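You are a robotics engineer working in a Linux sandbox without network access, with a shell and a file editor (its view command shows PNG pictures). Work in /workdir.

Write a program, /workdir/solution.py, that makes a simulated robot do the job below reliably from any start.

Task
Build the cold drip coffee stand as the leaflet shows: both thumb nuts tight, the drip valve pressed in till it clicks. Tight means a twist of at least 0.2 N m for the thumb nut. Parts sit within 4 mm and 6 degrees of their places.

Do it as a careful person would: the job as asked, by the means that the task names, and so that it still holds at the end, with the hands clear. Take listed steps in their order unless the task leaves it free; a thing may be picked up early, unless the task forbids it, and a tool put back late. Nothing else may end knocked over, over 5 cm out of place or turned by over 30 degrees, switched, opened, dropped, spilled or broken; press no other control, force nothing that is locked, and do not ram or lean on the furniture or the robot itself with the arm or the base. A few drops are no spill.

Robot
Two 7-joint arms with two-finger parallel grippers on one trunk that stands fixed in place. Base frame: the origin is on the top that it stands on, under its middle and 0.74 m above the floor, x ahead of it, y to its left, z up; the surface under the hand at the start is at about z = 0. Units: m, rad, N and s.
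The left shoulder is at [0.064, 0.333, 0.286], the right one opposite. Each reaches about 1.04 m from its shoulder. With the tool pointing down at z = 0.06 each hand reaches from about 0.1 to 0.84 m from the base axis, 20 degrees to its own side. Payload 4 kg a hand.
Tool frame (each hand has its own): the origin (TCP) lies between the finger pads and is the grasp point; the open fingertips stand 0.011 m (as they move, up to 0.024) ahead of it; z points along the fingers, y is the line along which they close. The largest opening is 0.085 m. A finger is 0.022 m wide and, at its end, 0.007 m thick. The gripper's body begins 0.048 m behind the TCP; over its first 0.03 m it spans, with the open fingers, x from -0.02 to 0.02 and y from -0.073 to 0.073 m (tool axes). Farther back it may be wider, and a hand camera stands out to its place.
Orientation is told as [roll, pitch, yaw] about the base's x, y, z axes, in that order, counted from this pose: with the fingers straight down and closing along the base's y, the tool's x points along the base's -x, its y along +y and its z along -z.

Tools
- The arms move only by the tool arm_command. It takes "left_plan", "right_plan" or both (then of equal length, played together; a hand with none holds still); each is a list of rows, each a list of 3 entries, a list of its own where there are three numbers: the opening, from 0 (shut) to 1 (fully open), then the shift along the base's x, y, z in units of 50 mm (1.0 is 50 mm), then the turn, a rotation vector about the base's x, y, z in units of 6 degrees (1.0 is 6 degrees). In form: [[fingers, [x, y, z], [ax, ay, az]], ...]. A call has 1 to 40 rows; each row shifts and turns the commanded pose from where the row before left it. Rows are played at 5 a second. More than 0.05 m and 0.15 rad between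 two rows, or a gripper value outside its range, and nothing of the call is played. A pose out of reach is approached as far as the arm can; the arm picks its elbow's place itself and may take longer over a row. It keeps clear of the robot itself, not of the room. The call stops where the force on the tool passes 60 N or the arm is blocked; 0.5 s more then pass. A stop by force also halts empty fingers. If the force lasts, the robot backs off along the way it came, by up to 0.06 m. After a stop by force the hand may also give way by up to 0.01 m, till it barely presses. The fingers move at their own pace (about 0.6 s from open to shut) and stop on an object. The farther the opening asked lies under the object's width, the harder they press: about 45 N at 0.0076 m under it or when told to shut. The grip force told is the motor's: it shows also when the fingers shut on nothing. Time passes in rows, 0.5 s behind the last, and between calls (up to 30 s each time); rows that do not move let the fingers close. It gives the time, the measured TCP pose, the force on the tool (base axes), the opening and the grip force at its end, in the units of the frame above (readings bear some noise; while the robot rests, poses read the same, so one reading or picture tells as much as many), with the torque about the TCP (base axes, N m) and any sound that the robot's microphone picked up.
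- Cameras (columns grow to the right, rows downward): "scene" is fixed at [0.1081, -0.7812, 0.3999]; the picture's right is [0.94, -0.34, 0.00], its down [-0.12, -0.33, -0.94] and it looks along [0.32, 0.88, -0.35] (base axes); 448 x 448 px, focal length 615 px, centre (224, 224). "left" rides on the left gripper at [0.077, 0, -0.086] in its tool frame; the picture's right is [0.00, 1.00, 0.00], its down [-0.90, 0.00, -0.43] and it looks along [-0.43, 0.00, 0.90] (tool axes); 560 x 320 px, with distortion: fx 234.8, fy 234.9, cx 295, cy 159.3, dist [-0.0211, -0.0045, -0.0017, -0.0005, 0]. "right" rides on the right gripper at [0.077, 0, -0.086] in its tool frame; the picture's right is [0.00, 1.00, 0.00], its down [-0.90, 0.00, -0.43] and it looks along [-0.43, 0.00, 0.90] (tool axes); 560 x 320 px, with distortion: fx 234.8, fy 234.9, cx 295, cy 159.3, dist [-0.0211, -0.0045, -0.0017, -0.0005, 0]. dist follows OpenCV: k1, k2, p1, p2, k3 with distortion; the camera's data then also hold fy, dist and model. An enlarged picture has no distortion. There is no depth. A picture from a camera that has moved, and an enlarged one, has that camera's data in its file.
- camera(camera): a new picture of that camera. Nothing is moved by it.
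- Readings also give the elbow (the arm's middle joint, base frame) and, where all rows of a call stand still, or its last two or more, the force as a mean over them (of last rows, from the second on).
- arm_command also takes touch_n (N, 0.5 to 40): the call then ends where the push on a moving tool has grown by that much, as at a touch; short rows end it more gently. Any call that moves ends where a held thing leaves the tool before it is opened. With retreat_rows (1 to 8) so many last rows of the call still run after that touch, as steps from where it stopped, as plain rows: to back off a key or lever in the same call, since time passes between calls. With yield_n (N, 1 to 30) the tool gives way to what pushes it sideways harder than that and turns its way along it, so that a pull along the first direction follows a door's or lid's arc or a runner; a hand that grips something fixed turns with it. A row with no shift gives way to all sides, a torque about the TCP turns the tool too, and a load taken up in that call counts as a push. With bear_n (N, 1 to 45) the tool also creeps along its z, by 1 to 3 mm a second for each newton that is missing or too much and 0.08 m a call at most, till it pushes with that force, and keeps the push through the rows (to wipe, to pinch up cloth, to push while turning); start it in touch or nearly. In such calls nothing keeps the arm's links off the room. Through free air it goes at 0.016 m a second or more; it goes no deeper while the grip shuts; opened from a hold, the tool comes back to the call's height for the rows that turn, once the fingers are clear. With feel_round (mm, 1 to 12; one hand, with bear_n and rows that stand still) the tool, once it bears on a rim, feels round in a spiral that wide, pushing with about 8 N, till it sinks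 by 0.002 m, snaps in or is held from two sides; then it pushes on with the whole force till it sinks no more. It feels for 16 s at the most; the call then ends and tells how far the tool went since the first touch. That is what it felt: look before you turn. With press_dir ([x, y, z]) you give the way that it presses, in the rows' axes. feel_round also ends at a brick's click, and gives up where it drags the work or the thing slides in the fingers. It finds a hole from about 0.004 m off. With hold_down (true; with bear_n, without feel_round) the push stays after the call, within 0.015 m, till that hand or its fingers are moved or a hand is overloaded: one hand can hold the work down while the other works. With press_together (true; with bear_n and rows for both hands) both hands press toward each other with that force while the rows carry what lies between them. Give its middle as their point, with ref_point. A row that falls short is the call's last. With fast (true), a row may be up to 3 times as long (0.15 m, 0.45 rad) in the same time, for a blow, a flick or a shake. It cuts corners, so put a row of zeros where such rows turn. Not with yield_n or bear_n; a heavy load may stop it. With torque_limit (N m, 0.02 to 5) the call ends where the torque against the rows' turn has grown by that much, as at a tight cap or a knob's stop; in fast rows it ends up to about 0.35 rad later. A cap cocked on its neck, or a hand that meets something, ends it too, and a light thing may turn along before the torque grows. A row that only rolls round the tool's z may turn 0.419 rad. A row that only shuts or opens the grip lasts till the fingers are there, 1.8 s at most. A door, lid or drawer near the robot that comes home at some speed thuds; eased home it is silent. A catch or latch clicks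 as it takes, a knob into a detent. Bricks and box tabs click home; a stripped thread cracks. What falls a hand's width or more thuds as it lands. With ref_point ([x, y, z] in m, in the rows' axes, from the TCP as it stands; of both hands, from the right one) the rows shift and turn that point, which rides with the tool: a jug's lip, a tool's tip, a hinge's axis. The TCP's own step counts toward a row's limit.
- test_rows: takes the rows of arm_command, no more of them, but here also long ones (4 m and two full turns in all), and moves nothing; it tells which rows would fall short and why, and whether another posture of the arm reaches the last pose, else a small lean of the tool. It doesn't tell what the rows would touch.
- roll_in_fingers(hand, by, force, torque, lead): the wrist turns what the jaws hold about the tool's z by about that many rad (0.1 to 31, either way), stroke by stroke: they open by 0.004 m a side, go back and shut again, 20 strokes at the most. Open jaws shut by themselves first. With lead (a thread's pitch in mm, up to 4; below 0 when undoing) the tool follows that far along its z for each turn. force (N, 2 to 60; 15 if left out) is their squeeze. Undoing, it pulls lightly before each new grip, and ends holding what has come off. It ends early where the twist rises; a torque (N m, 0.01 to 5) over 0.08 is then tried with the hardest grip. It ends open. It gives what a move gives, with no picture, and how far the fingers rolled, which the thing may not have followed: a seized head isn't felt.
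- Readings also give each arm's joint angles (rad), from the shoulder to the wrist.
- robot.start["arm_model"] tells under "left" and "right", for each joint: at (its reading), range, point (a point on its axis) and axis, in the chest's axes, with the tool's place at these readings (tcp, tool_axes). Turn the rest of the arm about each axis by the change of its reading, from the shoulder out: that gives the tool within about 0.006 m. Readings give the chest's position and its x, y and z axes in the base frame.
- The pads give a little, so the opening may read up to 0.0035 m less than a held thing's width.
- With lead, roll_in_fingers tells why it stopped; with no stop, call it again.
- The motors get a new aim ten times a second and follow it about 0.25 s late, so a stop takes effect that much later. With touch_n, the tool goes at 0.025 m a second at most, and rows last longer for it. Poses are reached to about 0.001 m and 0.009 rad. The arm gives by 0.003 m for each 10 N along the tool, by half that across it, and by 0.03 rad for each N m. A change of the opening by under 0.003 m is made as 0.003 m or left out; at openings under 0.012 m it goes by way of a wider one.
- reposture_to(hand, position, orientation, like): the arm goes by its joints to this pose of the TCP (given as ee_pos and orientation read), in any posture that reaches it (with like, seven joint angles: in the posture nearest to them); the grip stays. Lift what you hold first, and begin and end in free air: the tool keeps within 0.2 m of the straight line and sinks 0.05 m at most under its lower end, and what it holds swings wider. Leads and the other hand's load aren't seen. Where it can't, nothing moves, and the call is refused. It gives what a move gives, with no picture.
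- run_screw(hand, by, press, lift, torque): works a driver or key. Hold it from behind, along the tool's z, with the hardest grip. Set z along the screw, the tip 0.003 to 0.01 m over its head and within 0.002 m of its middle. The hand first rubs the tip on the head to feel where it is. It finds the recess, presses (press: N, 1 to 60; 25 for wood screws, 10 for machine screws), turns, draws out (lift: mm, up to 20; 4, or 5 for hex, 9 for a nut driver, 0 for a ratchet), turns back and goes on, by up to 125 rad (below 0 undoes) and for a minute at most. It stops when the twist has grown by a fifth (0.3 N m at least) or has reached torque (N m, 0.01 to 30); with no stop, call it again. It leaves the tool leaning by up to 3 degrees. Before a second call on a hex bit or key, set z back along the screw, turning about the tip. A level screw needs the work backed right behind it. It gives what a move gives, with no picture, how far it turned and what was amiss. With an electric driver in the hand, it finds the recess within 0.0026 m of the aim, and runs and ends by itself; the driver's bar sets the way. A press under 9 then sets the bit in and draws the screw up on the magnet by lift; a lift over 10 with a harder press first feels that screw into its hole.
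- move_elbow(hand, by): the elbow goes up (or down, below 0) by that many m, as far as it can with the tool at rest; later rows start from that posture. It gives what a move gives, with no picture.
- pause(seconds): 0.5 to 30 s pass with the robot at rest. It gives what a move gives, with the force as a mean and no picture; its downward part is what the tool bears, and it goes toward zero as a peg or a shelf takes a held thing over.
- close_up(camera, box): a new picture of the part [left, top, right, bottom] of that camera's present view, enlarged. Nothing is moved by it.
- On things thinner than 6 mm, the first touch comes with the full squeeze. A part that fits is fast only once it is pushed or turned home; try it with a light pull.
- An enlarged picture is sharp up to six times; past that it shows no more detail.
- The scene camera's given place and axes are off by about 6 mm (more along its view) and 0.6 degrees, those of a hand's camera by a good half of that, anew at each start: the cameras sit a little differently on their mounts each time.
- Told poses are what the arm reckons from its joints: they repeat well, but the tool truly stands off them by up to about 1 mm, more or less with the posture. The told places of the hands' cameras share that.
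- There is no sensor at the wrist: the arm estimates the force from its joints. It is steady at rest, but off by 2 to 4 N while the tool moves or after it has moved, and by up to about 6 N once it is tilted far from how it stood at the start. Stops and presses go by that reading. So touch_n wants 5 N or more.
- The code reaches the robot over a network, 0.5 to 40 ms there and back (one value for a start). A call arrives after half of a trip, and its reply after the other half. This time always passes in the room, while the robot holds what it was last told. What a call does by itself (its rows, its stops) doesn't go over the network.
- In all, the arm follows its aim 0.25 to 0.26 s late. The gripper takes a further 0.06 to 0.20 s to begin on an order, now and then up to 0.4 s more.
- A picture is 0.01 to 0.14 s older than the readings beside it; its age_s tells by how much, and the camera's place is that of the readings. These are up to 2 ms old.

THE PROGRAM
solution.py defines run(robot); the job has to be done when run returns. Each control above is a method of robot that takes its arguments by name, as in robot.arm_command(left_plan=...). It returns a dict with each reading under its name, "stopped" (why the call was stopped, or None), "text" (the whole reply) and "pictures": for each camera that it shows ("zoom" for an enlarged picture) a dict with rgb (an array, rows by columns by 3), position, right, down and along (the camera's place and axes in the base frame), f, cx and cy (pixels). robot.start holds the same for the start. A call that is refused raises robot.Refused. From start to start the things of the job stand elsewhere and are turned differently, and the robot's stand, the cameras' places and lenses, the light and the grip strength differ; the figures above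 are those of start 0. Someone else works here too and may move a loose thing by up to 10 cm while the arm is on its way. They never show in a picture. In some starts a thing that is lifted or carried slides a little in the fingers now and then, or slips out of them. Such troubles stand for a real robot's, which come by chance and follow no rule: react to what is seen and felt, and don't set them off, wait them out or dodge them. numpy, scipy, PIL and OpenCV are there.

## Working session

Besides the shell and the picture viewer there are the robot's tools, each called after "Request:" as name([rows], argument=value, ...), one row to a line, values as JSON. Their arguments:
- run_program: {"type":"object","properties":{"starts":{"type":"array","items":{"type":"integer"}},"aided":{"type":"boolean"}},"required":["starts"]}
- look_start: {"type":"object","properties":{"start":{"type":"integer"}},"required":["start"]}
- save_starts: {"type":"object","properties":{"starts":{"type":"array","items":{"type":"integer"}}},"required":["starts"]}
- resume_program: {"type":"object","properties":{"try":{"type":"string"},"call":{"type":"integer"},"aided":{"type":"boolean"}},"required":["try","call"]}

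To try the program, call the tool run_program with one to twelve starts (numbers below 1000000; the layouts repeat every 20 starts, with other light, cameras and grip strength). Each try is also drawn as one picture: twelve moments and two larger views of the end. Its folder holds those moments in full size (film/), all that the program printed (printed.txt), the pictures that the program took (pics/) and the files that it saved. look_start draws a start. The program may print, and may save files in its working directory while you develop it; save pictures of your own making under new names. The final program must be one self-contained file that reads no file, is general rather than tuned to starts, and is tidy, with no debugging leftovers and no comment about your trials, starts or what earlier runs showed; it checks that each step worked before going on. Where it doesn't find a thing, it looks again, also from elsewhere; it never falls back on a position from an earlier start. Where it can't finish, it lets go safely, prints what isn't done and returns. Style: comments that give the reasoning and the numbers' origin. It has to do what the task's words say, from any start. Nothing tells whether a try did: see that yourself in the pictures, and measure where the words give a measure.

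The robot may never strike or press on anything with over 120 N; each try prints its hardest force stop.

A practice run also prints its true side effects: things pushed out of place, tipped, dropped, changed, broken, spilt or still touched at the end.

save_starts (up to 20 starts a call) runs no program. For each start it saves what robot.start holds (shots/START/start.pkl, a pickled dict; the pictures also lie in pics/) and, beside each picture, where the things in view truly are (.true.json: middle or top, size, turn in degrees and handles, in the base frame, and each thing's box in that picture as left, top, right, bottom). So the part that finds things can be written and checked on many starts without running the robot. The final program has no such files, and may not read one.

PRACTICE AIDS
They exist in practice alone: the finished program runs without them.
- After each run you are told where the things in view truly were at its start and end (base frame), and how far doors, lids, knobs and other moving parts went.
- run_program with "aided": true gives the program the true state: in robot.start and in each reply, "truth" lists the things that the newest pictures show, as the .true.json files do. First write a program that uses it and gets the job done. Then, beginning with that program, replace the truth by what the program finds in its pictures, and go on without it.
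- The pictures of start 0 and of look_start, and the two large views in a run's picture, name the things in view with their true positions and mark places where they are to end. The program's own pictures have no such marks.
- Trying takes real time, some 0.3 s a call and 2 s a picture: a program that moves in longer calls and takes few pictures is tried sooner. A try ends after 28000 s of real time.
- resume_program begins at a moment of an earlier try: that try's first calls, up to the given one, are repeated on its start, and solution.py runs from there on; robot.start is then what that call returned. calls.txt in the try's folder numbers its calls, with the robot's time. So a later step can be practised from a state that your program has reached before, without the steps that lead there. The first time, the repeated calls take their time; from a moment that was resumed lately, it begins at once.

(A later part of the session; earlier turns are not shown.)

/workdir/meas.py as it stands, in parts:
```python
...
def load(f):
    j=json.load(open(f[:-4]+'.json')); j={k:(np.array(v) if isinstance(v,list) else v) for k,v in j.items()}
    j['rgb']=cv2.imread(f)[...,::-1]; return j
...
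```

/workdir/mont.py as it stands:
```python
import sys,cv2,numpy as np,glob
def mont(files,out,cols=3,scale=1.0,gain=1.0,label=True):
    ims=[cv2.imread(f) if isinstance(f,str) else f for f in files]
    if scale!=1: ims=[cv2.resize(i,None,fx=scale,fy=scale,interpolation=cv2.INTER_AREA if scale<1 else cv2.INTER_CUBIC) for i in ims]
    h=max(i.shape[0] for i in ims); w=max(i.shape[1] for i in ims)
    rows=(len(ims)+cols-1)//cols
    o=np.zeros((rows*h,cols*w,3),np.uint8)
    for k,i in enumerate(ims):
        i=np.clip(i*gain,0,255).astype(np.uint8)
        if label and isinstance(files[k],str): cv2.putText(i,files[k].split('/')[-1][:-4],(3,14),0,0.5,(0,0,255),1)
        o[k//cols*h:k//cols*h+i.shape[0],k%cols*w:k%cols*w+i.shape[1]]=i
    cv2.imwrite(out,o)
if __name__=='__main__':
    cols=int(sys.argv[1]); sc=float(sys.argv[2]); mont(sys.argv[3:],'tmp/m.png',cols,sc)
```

```bash
cd /workdir; grep -A1 "posture" runs/027*/notes.txt | grep -B1 " now" | grep -v "^--" | cut -c1-150 | head -30; sed -n '/== state 10/,$p' runs/027*/notes.txt | grep -v "posture\|  now" | cut -c1-330
```

```text
  posture left [-0.98  0.44  1.39  1.84 -0.46  1.25 -2.59] [ 0.2  -3.13] [  26.69 -147.58  -33.95]
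     now [-0.23  0.2   0.3   1.82 -0.07  1.13 -3.05] [  0.79 -14.68   0.15] [-0.4 -0.2  0.2]
  posture left [ 0.26 -0.22  0.32  1.81  0.19  1.46 -1.01] [-0.2 -0.9] [-24.35  33.66  -1.64]
     now [ 0.66 -0.2   0.03  1.81  0.12  1.44 -0.9 ] [-4.45  5.66  0.46] [ 0.2  0.1 -0. ]
  posture left [-0.4  -0.04 -0.47  1.67  0.07  1.61 -2.45] [-0.05 -2.48] [-4.15 -1.22 -0.25]
     now [-0.83 -0.04 -0.07  1.68  0.08  1.62 -2.48] [ 2.75  2.88 -0.25] [-0.1 -0.3  0.3]
  posture left [-1.17  0.02 -0.29  1.7   0.15  1.58 -2.4 ] [ 0.01 -2.39] [6.52 1.45 0.33]
     now [-1.17  0.02 -0.29  1.7   0.15  1.58 -2.4 ] [6.52 1.45 0.33] [-0.26 -0.    0.09]
  posture left [-2.03 -0.57  0.84  1.92  0.24  1.5   0.97] [-0.22  1.76] [185.51 153.8  -53.94]
     now [-0.5  -0.22  0.01  1.9  -0.2   1.49  1.76] [1.61 5.7  0.16] [0.07 0.26 0.29]
  posture left [-0.23  0.11 -0.39  1.75 -0.6   1.76 -0.94] [ 0.09 -0.91] [11.97 16.69 -0.56]
     now [-0.51  0.09 -0.08  1.75 -0.61  1.78 -0.92] [4.27 6.79 0.14] [-0.72 -0.03  0.23]
  posture left [-0.48 -0.15 -0.56  1.96 -0.08  1.31  1.22] [-0.13  1.08] [-30.59 -16.2   -0.82]
     now [-1.04 -0.13 -0.08  1.97 -0.01  1.31  1.11] [-0.69  0.6   0.18] [0.06 0.32 0.33]
  posture left [-0.25  0.23 -0.25  2.11  0.08  0.81  2.07] [0.22 2.15] [11.64 22.83 -0.52]
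     now [-0.42  0.22 -0.04  2.12  0.01  0.81  2.14] [3.44 7.83 0.28] [-0.74 -0.01  0.2 ]
  posture left [-0.65 -0.18 -0.32  1.87 -0.06  1.44  2.18] [-0.18  2.08] [-22.42 -13.29  -1.11]
     now [-1.04 -0.18 -0.01  1.88  0.    1.44  2.09] [ 2.58  2.61 -0.31] [ 0.05 -0.1   0.2 ]
  posture left [-0.94  0.06 -0.7   1.93  0.57  1.76  0.73] [0.02 0.75] [17.59 -2.65 -0.48]
     now [-1.31  0.04 -0.32  1.94  0.56  1.75  0.74] [ 9.59 -1.65 -0.48] [ 0.39 -0.17 -0.07]
  posture left [-0.34  0.14 -0.27  1.83 -0.59  1.67 -0.87] [ 0.12 -0.84] [11.98 15.04 -0.46]
     now [-0.52  0.13 -0.06  1.83 -0.6   1.69 -0.85] [ 6.18  5.84 -0.56] [ 0.43 -0.49  0.13]
  posture left [-0.53 -0.16 -0.43  1.98 -0.07  1.31  1.29] [-0.15  1.16] [-27.73 -15.76  -0.48]
     now [-1.04 -0.15 -0.02  1.99 -0.01  1.31  1.18] [3.27 2.34 0.32] [-0.48  0.04  0.13]
  posture left [-0.31 -0.21 -0.34  1.99 -0.07  1.35  2.52] [-0.2   2.37] [-22.21 -26.29  -0.81]
     now [-0.73 -0.2  -0.02  2.   -0.01  1.34  2.4 ] [0.99 1.71 0.19] [-0.43  0.46  0.4 ]
  posture right [ 1.19  0.25  0.26  1.55 -0.07  1.35 -1.68] [ 0.23 -1.75] [25.73 -2.21 -1.59]
     now [ 1.37  0.23  0.02  1.56 -0.01  1.35 -1.75] [ 6.73 -1.01  0.41] [ 0.01 -0.38 -0.4 ]
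  posture right [ 0.84  0.23  0.85  1.12 -0.41  1.6  -2.43] [ 0.15 -2.59] [58.09 -0.83 -4.72]
     now [ 1.38  0.16  0.09  1.13 -0.21  1.56 -2.57] [10.19 -0.93 -0.52] [-0.51 -0.38 -0.21]
== state 10 at call 325
STEP thumb nut True left 0.00 0.00 1.00
   TEXT move_elbow left hand out of reach, approached as far as the arm can: row 1
  #100 locate thumb nut: sup 0.83 n 83 shift [0.82 0.13 0.  ] turn [0. 0. 0.]
  lower 139.04 False [   0.45   -0.01 -140.24] [-1.4  1.4  3.4]
  #101 locate thumb nut: sup 0.83 n 83 shift [0.06 0.23 0.  ] turn [0. 0. 0.]
  grip 26.90 [-0.9  0.8  2.9]
  #102 held thumb nut: sup 0.84 n 49 shift [ 0.45  0.24 -0.36] turn [-0.   -0.09  0.  ]
  #103 locate base+: sup 0.76 n 652 shift [-0.36  0.06 -0.29] turn [-0.04  0.15 -0.01]
  aside [30.   -0.06  0.  ] 0.94
  #104 locate base: sup 0.74 n 42 shift [0.37 0.11 0.09] turn [-0.  0. -0.]
  #105 held thumb nut: sup 0.85 n 49 shift [ 0.37  0.04 -0.41] turn [-0.   -0.09  0.  ]
  #106 held thumb nut: sup 0.84 n 49 shift [ 0.08 -0.06 -0.24] turn [-0.   -0.12  0.  ]
  #107 locate base: sup 0.70 n 31 shift [-0.14 -0.11  0.  ] turn [-0. -0. -0.]
  lower 9.79 False [ 0.45 -0.07 -9.61] [0.4 0.7 3. ]
  lower 7.39 True [ 0.85  0.23 -4.92] [-0.1  1.   3.9]
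  lower 2.29 False [ 0.85  0.23 -0.1 ] [-1.1  1.8  8.8]
  lower 11.19 True [0.85 0.23 2.29] [-0.3  0.9  4. ]
  seat 6.29 [0.89 0.29]
   TEXT roll_in_fingers fingers rolled: 16.057
   TEXT roll_in_fingers strokes: 6
  screw None [218.8 176.  277.8] [-0.12 -0.03 -0.13] 40.80 {'stopped': None, 'clock': 767.5, 'fingers rolled': 16.057, 'strokes': 6, 'pictures': {}}
   TEXT roll_in_fingers fingers rolled: 15.708
   TEXT roll_in_fingers strokes: 6
  screw None [218.9 176.4 275.4] [-0.06 -0.11  0.  ] 40.80 {'stopped': None, 'clock': 839.4, 'fingers rolled': 15.708, 'strokes': 6, 'pictures': {}}
   TEXT roll_in_fingers fingers rolled: 6.493
   TEXT roll_in_fingers strokes: 5
   TEXT roll_in_fingers stopped: the twist at the wrist rose to the torque asked for
  screw the twist at the wrist rose to the torque asked for [218.9 176.5 274.3] [ 0.18 -0.17  0.07] 39.90 {'stopped': 'the twist at the wrist rose to the torque asked for', 'clock': 887.9, 'fingers rolled': 6.493, 'strokes': 5, 'pictures': {}}
  #112 locate thumb nut: sup 0.87 n 67 shift [ 0.5  -0.22  0.02] turn [0. 0. 0.]
== state 11 at call 359
STEP thumb nut False left 20.00 0.00 1.00
  #113 locate thumb nut: sup 0.85 n 83 shift [-0.54  0.19  0.  ] turn [0. 0. 0.]
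  lower 138.77 False [  -0.38   -0.08 -139.97] [-1.4 -1.1  0.9]
  #114 locate thumb nut: sup 0.87 n 83 shift [0.23 0.1  0.  ] turn [0. 0. 0.]
  grip 26.90 [-1.2 -1.   1. ]
  #115 held thumb nut: sup 0.86 n 49 shift [ 0.44  0.13 -0.12] turn [ 0.   -0.04 -0.  ]
  #116 held thumb nut: sup 0.91 n 49 shift [ 0.3   0.   -0.24] turn [ 0.   -0.11 -0.  ]
  lower 134.46 False [   0.1     0.17 -136.84] [0.8 0.2 2.1]
  lower 7.76 True [ 0.1   0.37 -5.77] [-0.5  0.4  1.6]
  lower 4.36 True [0.2  0.37 0.  ] [-0.5  0.3  2.3]
  #117 locate thumb nut: sup 0.90 n 83 shift [-0.44 -0.03 -0.63] turn [0. 0. 0.]
STEP thumb nut True right 0.00 0.00 1.00
   TEXT move_elbow left hand out of reach, approached as far as the arm can: row 1
   TEXT move_elbow right hand out of reach, approached as far as the arm can: row 1
  #118 locate thumb nut: sup 0.76 n 82 shift [1.29 1.68 0.  ] turn [0. 0. 0.]
  lower 139.04 False [   0.9     1.05 -140.24] [-1.5 -0.4  0.4]
  #119 locate thumb nut: sup 0.82 n 82 shift [ 0.04 -0.26  0.  ] turn [0. 0. 0.]
  grip 26.40 [-1.4 -0.7  0.9]
  #120 held thumb nut: sup 0.81 n 49 shift [ 0.39  0.07 -0.29] turn [-0.   -0.09  0.  ]
  #121 locate base+: sup 0.68 n 470 shift [ 0.06  0.94 -0.51] turn [0.01 0.04 0.2 ]
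  aside [30.   -0.06  0.  ] 0.94
  #122 locate base: sup 0.80 n 47 shift [-0.18  0.22 -0.06] turn [ 0.   -0.03 -0.25]
  #123 held thumb nut: sup 0.86 n 49 shift [ 0.31  0.02 -0.48] turn [ 0.   -0.11  0.  ]
  #124 held thumb nut: sup 0.81 n 49 shift [ 0.14 -0.03 -0.23] turn [-0.   -0.09  0.  ]
  #125 locate base: sup 0.78 n 38 shift [-0.21 -0.    0.05] turn [ 0.   -0.    0.01]
  lower 10.40 False [ 0.62  0.07 -9.9 ] [ 2.6 -3.3  1.6]
  lower 7.10 True [ 1.02 -0.03 -4.3 ] [ 1.4 -1.8  1.5]
  lower 2.30 False [ 1.02 -0.03 -0.1 ] [ 0.9 -2.3  5.5]
  lower 11.20 True [ 1.02 -0.03  2.2 ] [ 0.9 -1.2  1.4]
  seat 6.20 [ 1.08 -0.08]
   TEXT roll_in_fingers fingers rolled: 17.279
   TEXT roll_in_fingers strokes: 6
  screw None [132.7  65.5 277.2] [-0.18  0.16  0.04] 39.90 {'stopped': None, 'clock': 1030.3, 'fingers rolled': 17.279, 'strokes': 6, 'pictures': {}}
   TEXT roll_in_fingers fingers rolled: 15.533
   TEXT roll_in_fingers strokes: 6
  screw None [132.8  65.6 273.4] [-0.19  0.04 -0.23] 38.80 {'stopped': None, 'clock': 1102.4, 'fingers rolled': 15.533, 'strokes': 6, 'pictures': {}}
   TEXT roll_in_fingers fingers rolled: 5.149
   TEXT roll_in_fingers strokes: 4
   TEXT roll_in_fingers stopped: the twist at the wrist rose to the torque asked for
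  screw the twist at the wrist rose to the torque asked for [132.7  65.9 272.1] [ 0.05  0.15 -0.04] 38.80 {'stopped': 'the twist at the wrist rose to the torque asked for', 'clock': 1140.5, 'fingers rolled': 5.149, 'strokes': 4, 'pictures': {}}
  #130 locate thumb nut: sup 0.86 n 67 shift [ 0.91  0.56 -0.18] turn [0. 0. 0.]
== state 12 at call 410
STEP water tank True right 0.00 0.00 1.00
   TEXT move_elbow right hand out of reach, approached as far as the arm can: row 1
  #131 locate water tank: sup 0.70 n 211 shift [-0.07 -0.34  0.  ] turn [0. 0. 0.]
  lower 64.45 False [  0.09  -0.54 -64.74] [ 0.4  0.  -0.2]
  #132 locate water tank: sup 0.64 n 205 shift [-0.19 -0.19  0.  ] turn [0. 0. 0.]
  grip 54.70 [ 1.5 -2.   0.8]
  #133 held water tank: sup 0.61 n 163 shift [ 0.03  0.27 -0.14] turn [-0.   -0.01  0.  ]
   TEXT move_elbow right hand out of reach, approached as far as the arm can: row 1
  #134 locate base+: sup 0.74 n 520 shift [ 0.28 -0.43 -1.02] turn [0.1  0.24 0.09]
  aside [60.    0.18  0.  ] 0.88
  #135 locate shelf: sup 0.84 n 99 shift [-0.43  0.18  0.  ] turn [-0.    0.    0.13]
  #136 held water tank: sup 0.65 n 164 shift [-0.03 -0.1   0.02] turn [-0.   -0.04  0.  ]
  lower 19.68 False [ -0.42  -0.42 -21.18] [ 0.8  0.  -0.3]
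  #137 held water tank: sup 0.67 n 161 shift [-0.02 -0.27  0.01] turn [ 0.    0.15 -0.  ]
  #138 locate shelf: sup 0.84 n 85 shift [-0.04 -0.29 -0.79] turn [-0.04  0.03 -0.  ]
  lower 23.99 True [  0.12  -0.7  -19.91] [ 0.4 -1.2  0.2]
  lower 5.09 True [ 0.12 -0.8   0.  ] [ 0.5 -0.8  0.5]
  seat 0.09 [ 0.05 -0.9 ]
  #140 locate water tank: sup 0.66 n 178 shift [-0.02 -0.54  0.17] turn [0. 0. 0.]
== state 13 at call 436
STEP tank lid True left 0.00 0.00 1.00
   TEXT move_elbow right hand out of reach, approached as far as the arm can: row 1
   TEXT move_elbow left hand out of reach, approached as far as the arm can: row 1
  #141 locate tank lid: sup 0.83 n 122 shift [-0.54 -0.05  0.  ] turn [0. 0. 0.]
  lower 130.95 False [   0.39   -0.05 -130.14] [-1.3  1.5  1.5]
  #142 locate tank lid: sup 0.76 n 121 shift [0.18 0.16 0.  ] turn [0. 0. 0.]
  grip 54.70 [-1.1  1.6  1.6]
  #143 held tank lid: sup 0.81 n 90 shift [-0.06  0.1   0.14] turn [ 0.   -0.01 -0.  ]
  #144 locate base+: sup 0.78 n 655 shift [ 0.82 -0.84 -0.65] turn [-0.02  0.09 -0.1 ]
  aside [60.  0.  0.] 0.88
  #145 locate water tank: sup 0.82 n 128 shift [-0.36  0.21  0.06] turn [0. 0. 0.]
  #146 held tank lid: sup 0.74 n 90 shift [-0.02 -0.    0.03] turn [ 0.   -0.02 -0.  ]
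  #147 held tank lid: sup 0.81 n 90 shift [-0.02  0.02  0.01] turn [ 0.    0.02 -0.  ]
  #148 locate water tank: sup 0.79 n 115 shift [-0.07 -0.06  0.14] turn [0.05 0.01 0.  ]
  lower 17.47 True [  0.54  -0.2  -10.93] [-0.4  0.8  2.7]
  lower 5.07 True [ 0.44 -0.1   0.  ] [-0.5  0.   3.8]
  seat 0.07 [ 0.69 -0.16]
  #150 locate tank lid: sup 0.79 n 94 shift [ 0.62 -0.08  0.01] turn [0. 0. 0.]
== state 14 at call 463
STEP drip valve True right 20.00 0.00 1.00
   TEXT move_elbow left hand out of reach, approached as far as the arm can: row 1
   TEXT move_elbow right hand out of reach, approached as far as the arm can: row 1
  #151 locate drip valve: sup 0.77 n 114 shift [-0.13  1.26  0.  ] turn [0. 0. 0.]
  lower 40.00 False [ -0.42  -0.29 -39.61] [ 1.4  0.2 -2.2]
  #152 locate drip valve: sup 0.79 n 111 shift [0.34 0.39 0.  ] turn [0. 0. 0.]
  grip 21.60 [ 1.5  0.3 -2.1]
  #153 held drip valve: sup 0.84 n 78 shift [ 0.07  0.01 -0.1 ] turn [-0.   -0.03 -0.  ]
  #154 locate base+: sup 0.75 n 307 shift [ 0.06  1.19 -0.44] turn [0.14 0.1  0.16]
  aside [19.31 22.96  0.  ] 0.94
  #155 locate tank lid: sup 0.77 n 69 shift [0.04 0.06 0.08] turn [ 0. -0.  0.]
  #156 held drip valve: sup 0.80 n 78 shift [ 0.19  0.15 -0.12] turn [ 0.   -0.04  0.  ]
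  #157 held drip valve: sup 0.80 n 78 shift [ 0.2  -0.01 -0.16] turn [-0.   -0.07  0.  ]
  #158 locate tank lid: sup 0.69 n 84 shift [ 0.16 -0.42  0.05] turn [-0. -0.  0.]
  lower 10.53 False [ -0.15   0.14 -10.79] [0.3 1.  0.1]
  lower 97.23 False [ -0.45   0.04 -97.06] [0.9 0.6 0.1]
  lower 9.44 True [-0.35  0.14  0.17] [ 0.5 -0.2  0.6]
  seat 4.43 [-0.15  0.38]
   SOUND heard snap
   TEXT arm_command heard: snap
  short [ -0.35  -1.04 -13.4 ] None
  lower 15.00 False [ 0.35  1.04 -1.6 ] [-1.  -1.6 21.6]
  valve [1.87 3.82 3.01]
  #160 locate drip valve: sup 0.85 n 53 shift [1.03 0.26 2.32] turn [0. 0. 0.]
  short [-0.1   1.1  14.21] None
```

View /workdir/runs/027_start0/film.png

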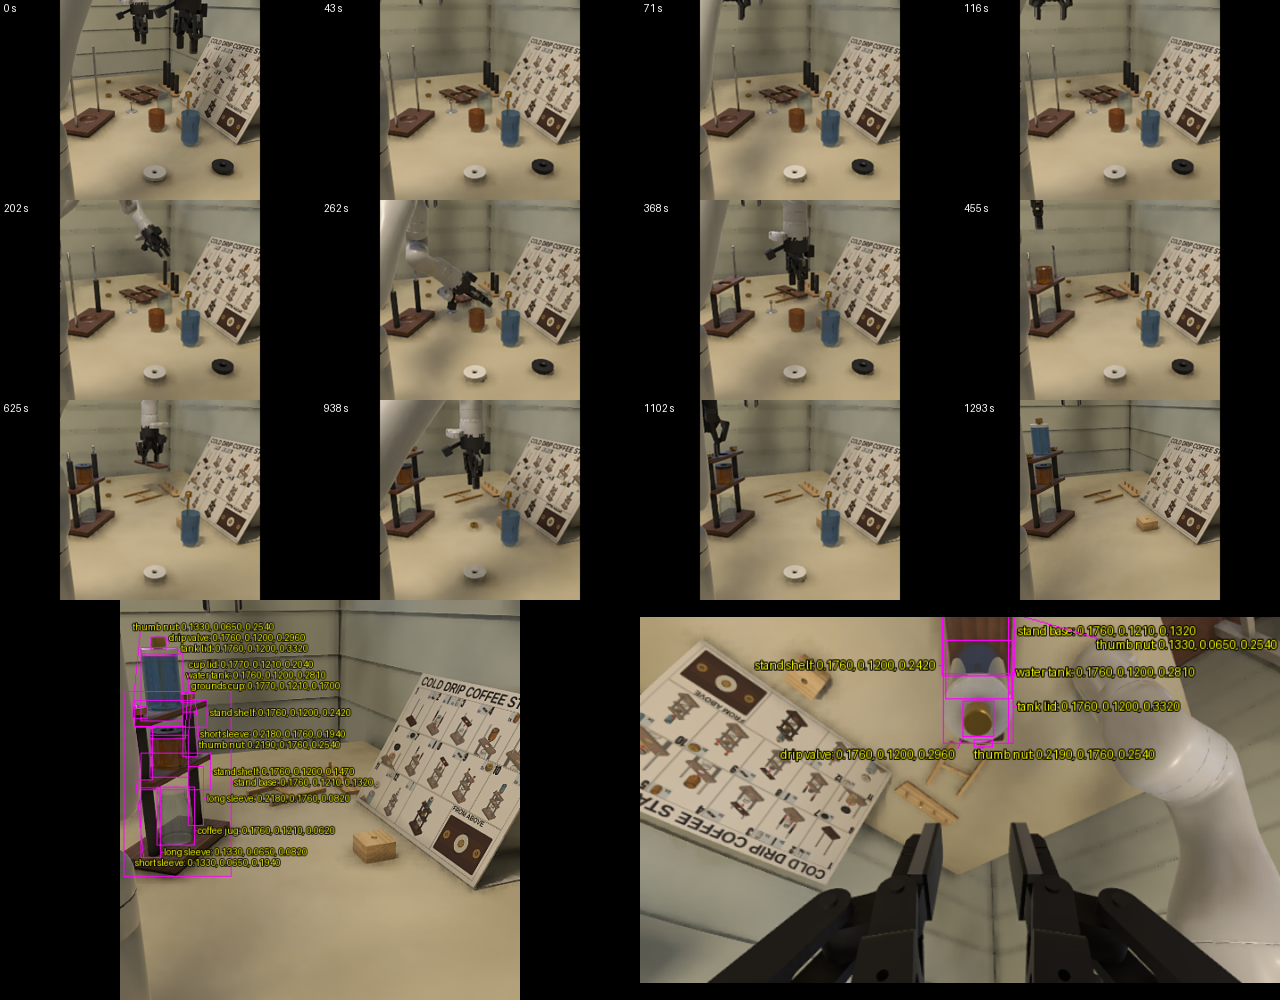

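```bash
cd /workdir && cp -r src bak/src_0845 && ls -l --time-style=full-iso runs/027*/{solution.py,state0.pkl,state7.pkl,state14.pkl,film.png} solution.py | cut -c30-; sed -n '352,360p' runs/027*/calls.txt; python3 - <<'E'
import pickle
TL=pickle.load(open('/workdir/runs/027_start0/truths.pkl','rb'))
for c,t,tr in TL:
    if 340<c<412: print(c,[(x['centre'],x['yaw']) for x in tr if x['name'] in('thumb nut','stand base') and x['centre'][2]>0.1])
E
python3 mont.py 3 0.38 runs/027*/v10[6-9]* runs/027*/v11[0-2]* runs/027*/v15[79]* runs/027*/v160*
```

```text
471 1970-01-01 00:00:00.000000000 +0000 runs/027_start0/film.png
211 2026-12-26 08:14:39.229256405 +0000 runs/027_start0/solution.py
090 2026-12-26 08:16:08.035255504 +0000 runs/027_start0/state0.pkl
092 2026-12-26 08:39:21.739081588 +0000 runs/027_start0/state14.pkl
092 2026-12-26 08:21:47.736598937 +0000 runs/027_start0/state7.pkl
211 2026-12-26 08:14:23.837030216 +0000 solution.py
352 767.5 s close_up
353 839.4 s roll_in_fingers
354 839.4 s close_up
355 887.9 s roll_in_fingers
356 887.9 s close_up
357 889.4 s arm_command
358 889.5 s close_up
359 890.9 s arm_command
360 894.1 s arm_command
341 [([0.176, 0.121, 0.132], -128.0), ([0.248, 0.176, 0.297], 122.0)]
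342 [([0.176, 0.121, 0.132], -128.0), ([0.248, 0.176, 0.297], 122.0)]
343 [([0.176, 0.121, 0.132], -128.0), ([0.217, 0.176, 0.298], 122.0)]
344 [([0.176, 0.121, 0.132], -128.0), ([0.217, 0.176, 0.298], 122.0)]
345 [([0.176, 0.121, 0.132], -128.0), ([0.218, 0.176, 0.276], 122.0)]
346 [([0.176, 0.121, 0.132], -128.0), ([0.218, 0.176, 0.276], 122.0)]
347 [([0.176, 0.121, 0.132], -128.0), ([0.218, 0.176, 0.266], 122.0)]
348 [([0.176, 0.121, 0.132], -128.0), ([0.219, 0.176, 0.261], 122.0)]
349 [([0.176, 0.121, 0.132], -128.0), ([0.219, 0.176, 0.261], 122.0)]
350 [([0.176, 0.121, 0.132], -128.0), ([0.219, 0.176, 0.261], 122.0)]
351 [([0.176, 0.121, 0.132], -128.0), ([0.219, 0.176, 0.258], -78.0)]
352 [([0.176, 0.121, 0.132], -128.0), ([0.219, 0.176, 0.258], -78.0)]
353 [([0.176, 0.121, 0.132], -128.0), ([0.219, 0.176, 0.255], 102.0)]
354 [([0.176, 0.121, 0.132], -128.0), ([0.219, 0.176, 0.255], 102.0)]
355 [([0.176, 0.121, 0.132], -128.0), ([0.219, 0.176, 0.254], 97.0)]
356 [([0.176, 0.121, 0.132], -128.0), ([0.219, 0.176, 0.254], 97.0)]
357 [([0.176, 0.121, 0.132], -128.0), ([0.219, 0.176, 0.254], 97.0)]
358 [([0.176, 0.121, 0.132], -128.0), ([0.219, 0.176, 0.254], 97.0)]
359 [([0.176, 0.121, 0.132], -128.0), ([0.219, 0.176, 0.254], 97.0)]
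360 [([0.176, 0.121, 0.132], -128.0), ([0.219, 0.176, 0.254], 97.0)]
361 [([0.176, 0.121, 0.132], -128.0), ([0.219, 0.176, 0.254], 97.0)]
362 [([0.176, 0.121, 0.132], -128.0), ([0.219, 0.176, 0.254], 97.0)]
363 [([0.176, 0.121, 0.132], -128.0), ([0.219, 0.176, 0.254], 97.0)]
364 [([0.176, 0.121, 0.132], -128.0), ([0.219, 0.176, 0.254], 97.0)]
365 [([0.176, 0.121, 0.132], -128.0), ([0.219, 0.176, 0.254], 97.0)]
366 [([0.176, 0.121, 0.132], -128.0), ([0.291, 0.389, 0.146], 1.0), ([0.219, 0.176, 0.254], 97.0)]
367 [([0.176, 0.121, 0.132], -128.0), ([0.291, 0.389, 0.146], 1.0), ([0.219, 0.176, 0.254], 97.0)]
368 [([0.176, 0.121, 0.132], -128.0), ([0.38, 0.02, 0.147], 12.0), ([0.219, 0.176, 0.254], 97.0)]
369 [([0.176, 0.121, 0.132], -128.0), ([0.38, 0.02, 0.147], 12.0), ([0.219, 0.176, 0.254], 97.0)]
370 [([0.176, 0.121, 0.132], -128.0), ([0.381, 0.021, 0.146], 12.0), ([0.219, 0.176, 0.254], 97.0)]
371 [([0.176, 0.121, 0.132], -128.0), ([0.219, 0.176, 0.254], 97.0)]
372 [([0.176, 0.121, 0.132], -128.0), ([0.219, 0.176, 0.254], 97.0)]
373 [([0.176, 0.121, 0.132], -128.0), ([0.219, 0.176, 0.254], 97.0)]
374 [([0.176, 0.121, 0.132], -128.0), ([0.219, 0.176, 0.254], 97.0)]
375 [([0.176, 0.121, 0.132], -128.0), ([0.219, 0.176, 0.254], 97.0)]
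376 [([0.176, 0.121, 0.132], -128.0), ([0.219, 0.176, 0.254], 97.0)]
377 [([0.176, 0.121, 0.132], -128.0), ([0.219, 0.176, 0.254], 97.0)]
378 [([0.176, 0.121, 0.132], -128.0), ([0.219, 0.176, 0.254], 97.0)]
379 [([0.176, 0.121, 0.132], -128.0), ([0.219, 0.176, 0.254], 97.0)]
380 [([0.176, 0.121, 0.132], -128.0), ([0.219, 0.176, 0.254], 97.0)]
381 [([0.176, 0.121, 0.132], -128.0), ([0.219, 0.176, 0.254], 97.0)]
382 [([0.176, 0.121, 0.132], -128.0), ([0.219, 0.176, 0.254], 97.0)]
383 [([0.176, 0.121, 0.132], -128.0), ([0.219, 0.176, 0.254], 97.0)]
384 [([0.176, 0.121, 0.132], -128.0), ([0.219, 0.176, 0.254], 97.0)]
385 [([0.176, 0.121, 0.132], -128.0), ([0.219, 0.176, 0.254], 97.0)]
386 [([0.176, 0.121, 0.132], -128.0), ([0.382, 0.022, 0.146], 13.0), ([0.219, 0.176, 0.254], 97.0)]
387 [([0.176, 0.121, 0.132], -128.0), ([0.382, 0.022, 0.146], 13.0), ([0.219, 0.176, 0.254], 97.0)]
388 [([0.176, 0.121, 0.132], -128.0), ([0.132, 0.066, 0.297], 13.0), ([0.219, 0.176, 0.254], 97.0)]
389 [([0.176, 0.121, 0.132], -128.0), ([0.132, 0.064, 0.297], 13.0), ([0.219, 0.176, 0.254], 97.0)]
390 [([0.176, 0.121, 0.132], -128.0), ([0.132, 0.064, 0.297], 13.0), ([0.219, 0.176, 0.254], 97.0)]
391 [([0.176, 0.121, 0.132], -128.0), ([0.162, 0.065, 0.297], 13.0), ([0.219, 0.176, 0.254], 97.0)]
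392 [([0.176, 0.121, 0.132], -128.0), ([0.162, 0.065, 0.297], 13.0), ([0.219, 0.176, 0.254], 97.0)]
393 [([0.176, 0.121, 0.132], -128.0), ([0.162, 0.065, 0.297], 13.0), ([0.219, 0.176, 0.254], 97.0)]
394 [([0.176, 0.121, 0.132], -128.0), ([0.132, 0.066, 0.297], 13.0), ([0.219, 0.176, 0.254], 97.0)]
395 [([0.176, 0.121, 0.132], -128.0), ([0.132, 0.066, 0.297], 13.0), ([0.219, 0.176, 0.254], 97.0)]
396 [([0.176, 0.121, 0.132], -128.0), ([0.132, 0.066, 0.276], 13.0), ([0.219, 0.176, 0.254], 97.0)]
397 [([0.176, 0.121, 0.132], -128.0), ([0.132, 0.066, 0.276], 13.0), ([0.219, 0.176, 0.254], 97.0)]
398 [([0.176, 0.121, 0.132], -128.0), ([0.133, 0.066, 0.266], 13.0), ([0.219, 0.176, 0.254], 97.0)]
399 [([0.176, 0.121, 0.132], -128.0), ([0.133, 0.066, 0.261], 13.0), ([0.219, 0.176, 0.254], 97.0)]
400 [([0.176, 0.121, 0.132], -128.0), ([0.133, 0.066, 0.261], 13.0), ([0.219, 0.176, 0.254], 97.0)]
401 [([0.176, 0.121, 0.132], -128.0), ([0.133, 0.066, 0.261], 13.0), ([0.219, 0.176, 0.254], 97.0)]
402 [([0.176, 0.121, 0.132], -128.0), ([0.133, 0.065, 0.258], 104.0), ([0.219, 0.176, 0.254], 97.0)]
403 [([0.176, 0.121, 0.132], -128.0), ([0.133, 0.065, 0.258], 104.0), ([0.219, 0.176, 0.254], 97.0)]
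404 [([0.176, 0.121, 0.132], -128.0), ([0.133, 0.065, 0.255], -66.0), ([0.219, 0.176, 0.254], 97.0)]
405 [([0.176, 0.121, 0.132], -128.0), ([0.133, 0.065, 0.255], -66.0), ([0.219, 0.176, 0.254], 97.0)]
406 [([0.176, 0.121, 0.132], -128.0), ([0.133, 0.065, 0.254], -10.0), ([0.219, 0.176, 0.254], 97.0)]
407 [([0.176, 0.121, 0.132], -128.0), ([0.133, 0.065, 0.254], -10.0), ([0.219, 0.176, 0.254], 97.0)]
408 [([0.176, 0.121, 0.132], -128.0), ([0.133, 0.065, 0.254], -10.0), ([0.219, 0.176, 0.254], 97.0)]
409 [([0.176, 0.121, 0.132], -128.0), ([0.133, 0.065, 0.254], -10.0), ([0.219, 0.176, 0.254], 97.0)]
410 [([0.176, 0.121, 0.132], -128.0), ([0.133, 0.065, 0.254], -10.0), ([0.219, 0.176, 0.254], 97.0)]
411 [([0.176, 0.121, 0.132], -128.0), ([0.133, 0.065, 0.254], -10.0), ([0.219, 0.176, 0.254], 97.0)]
```

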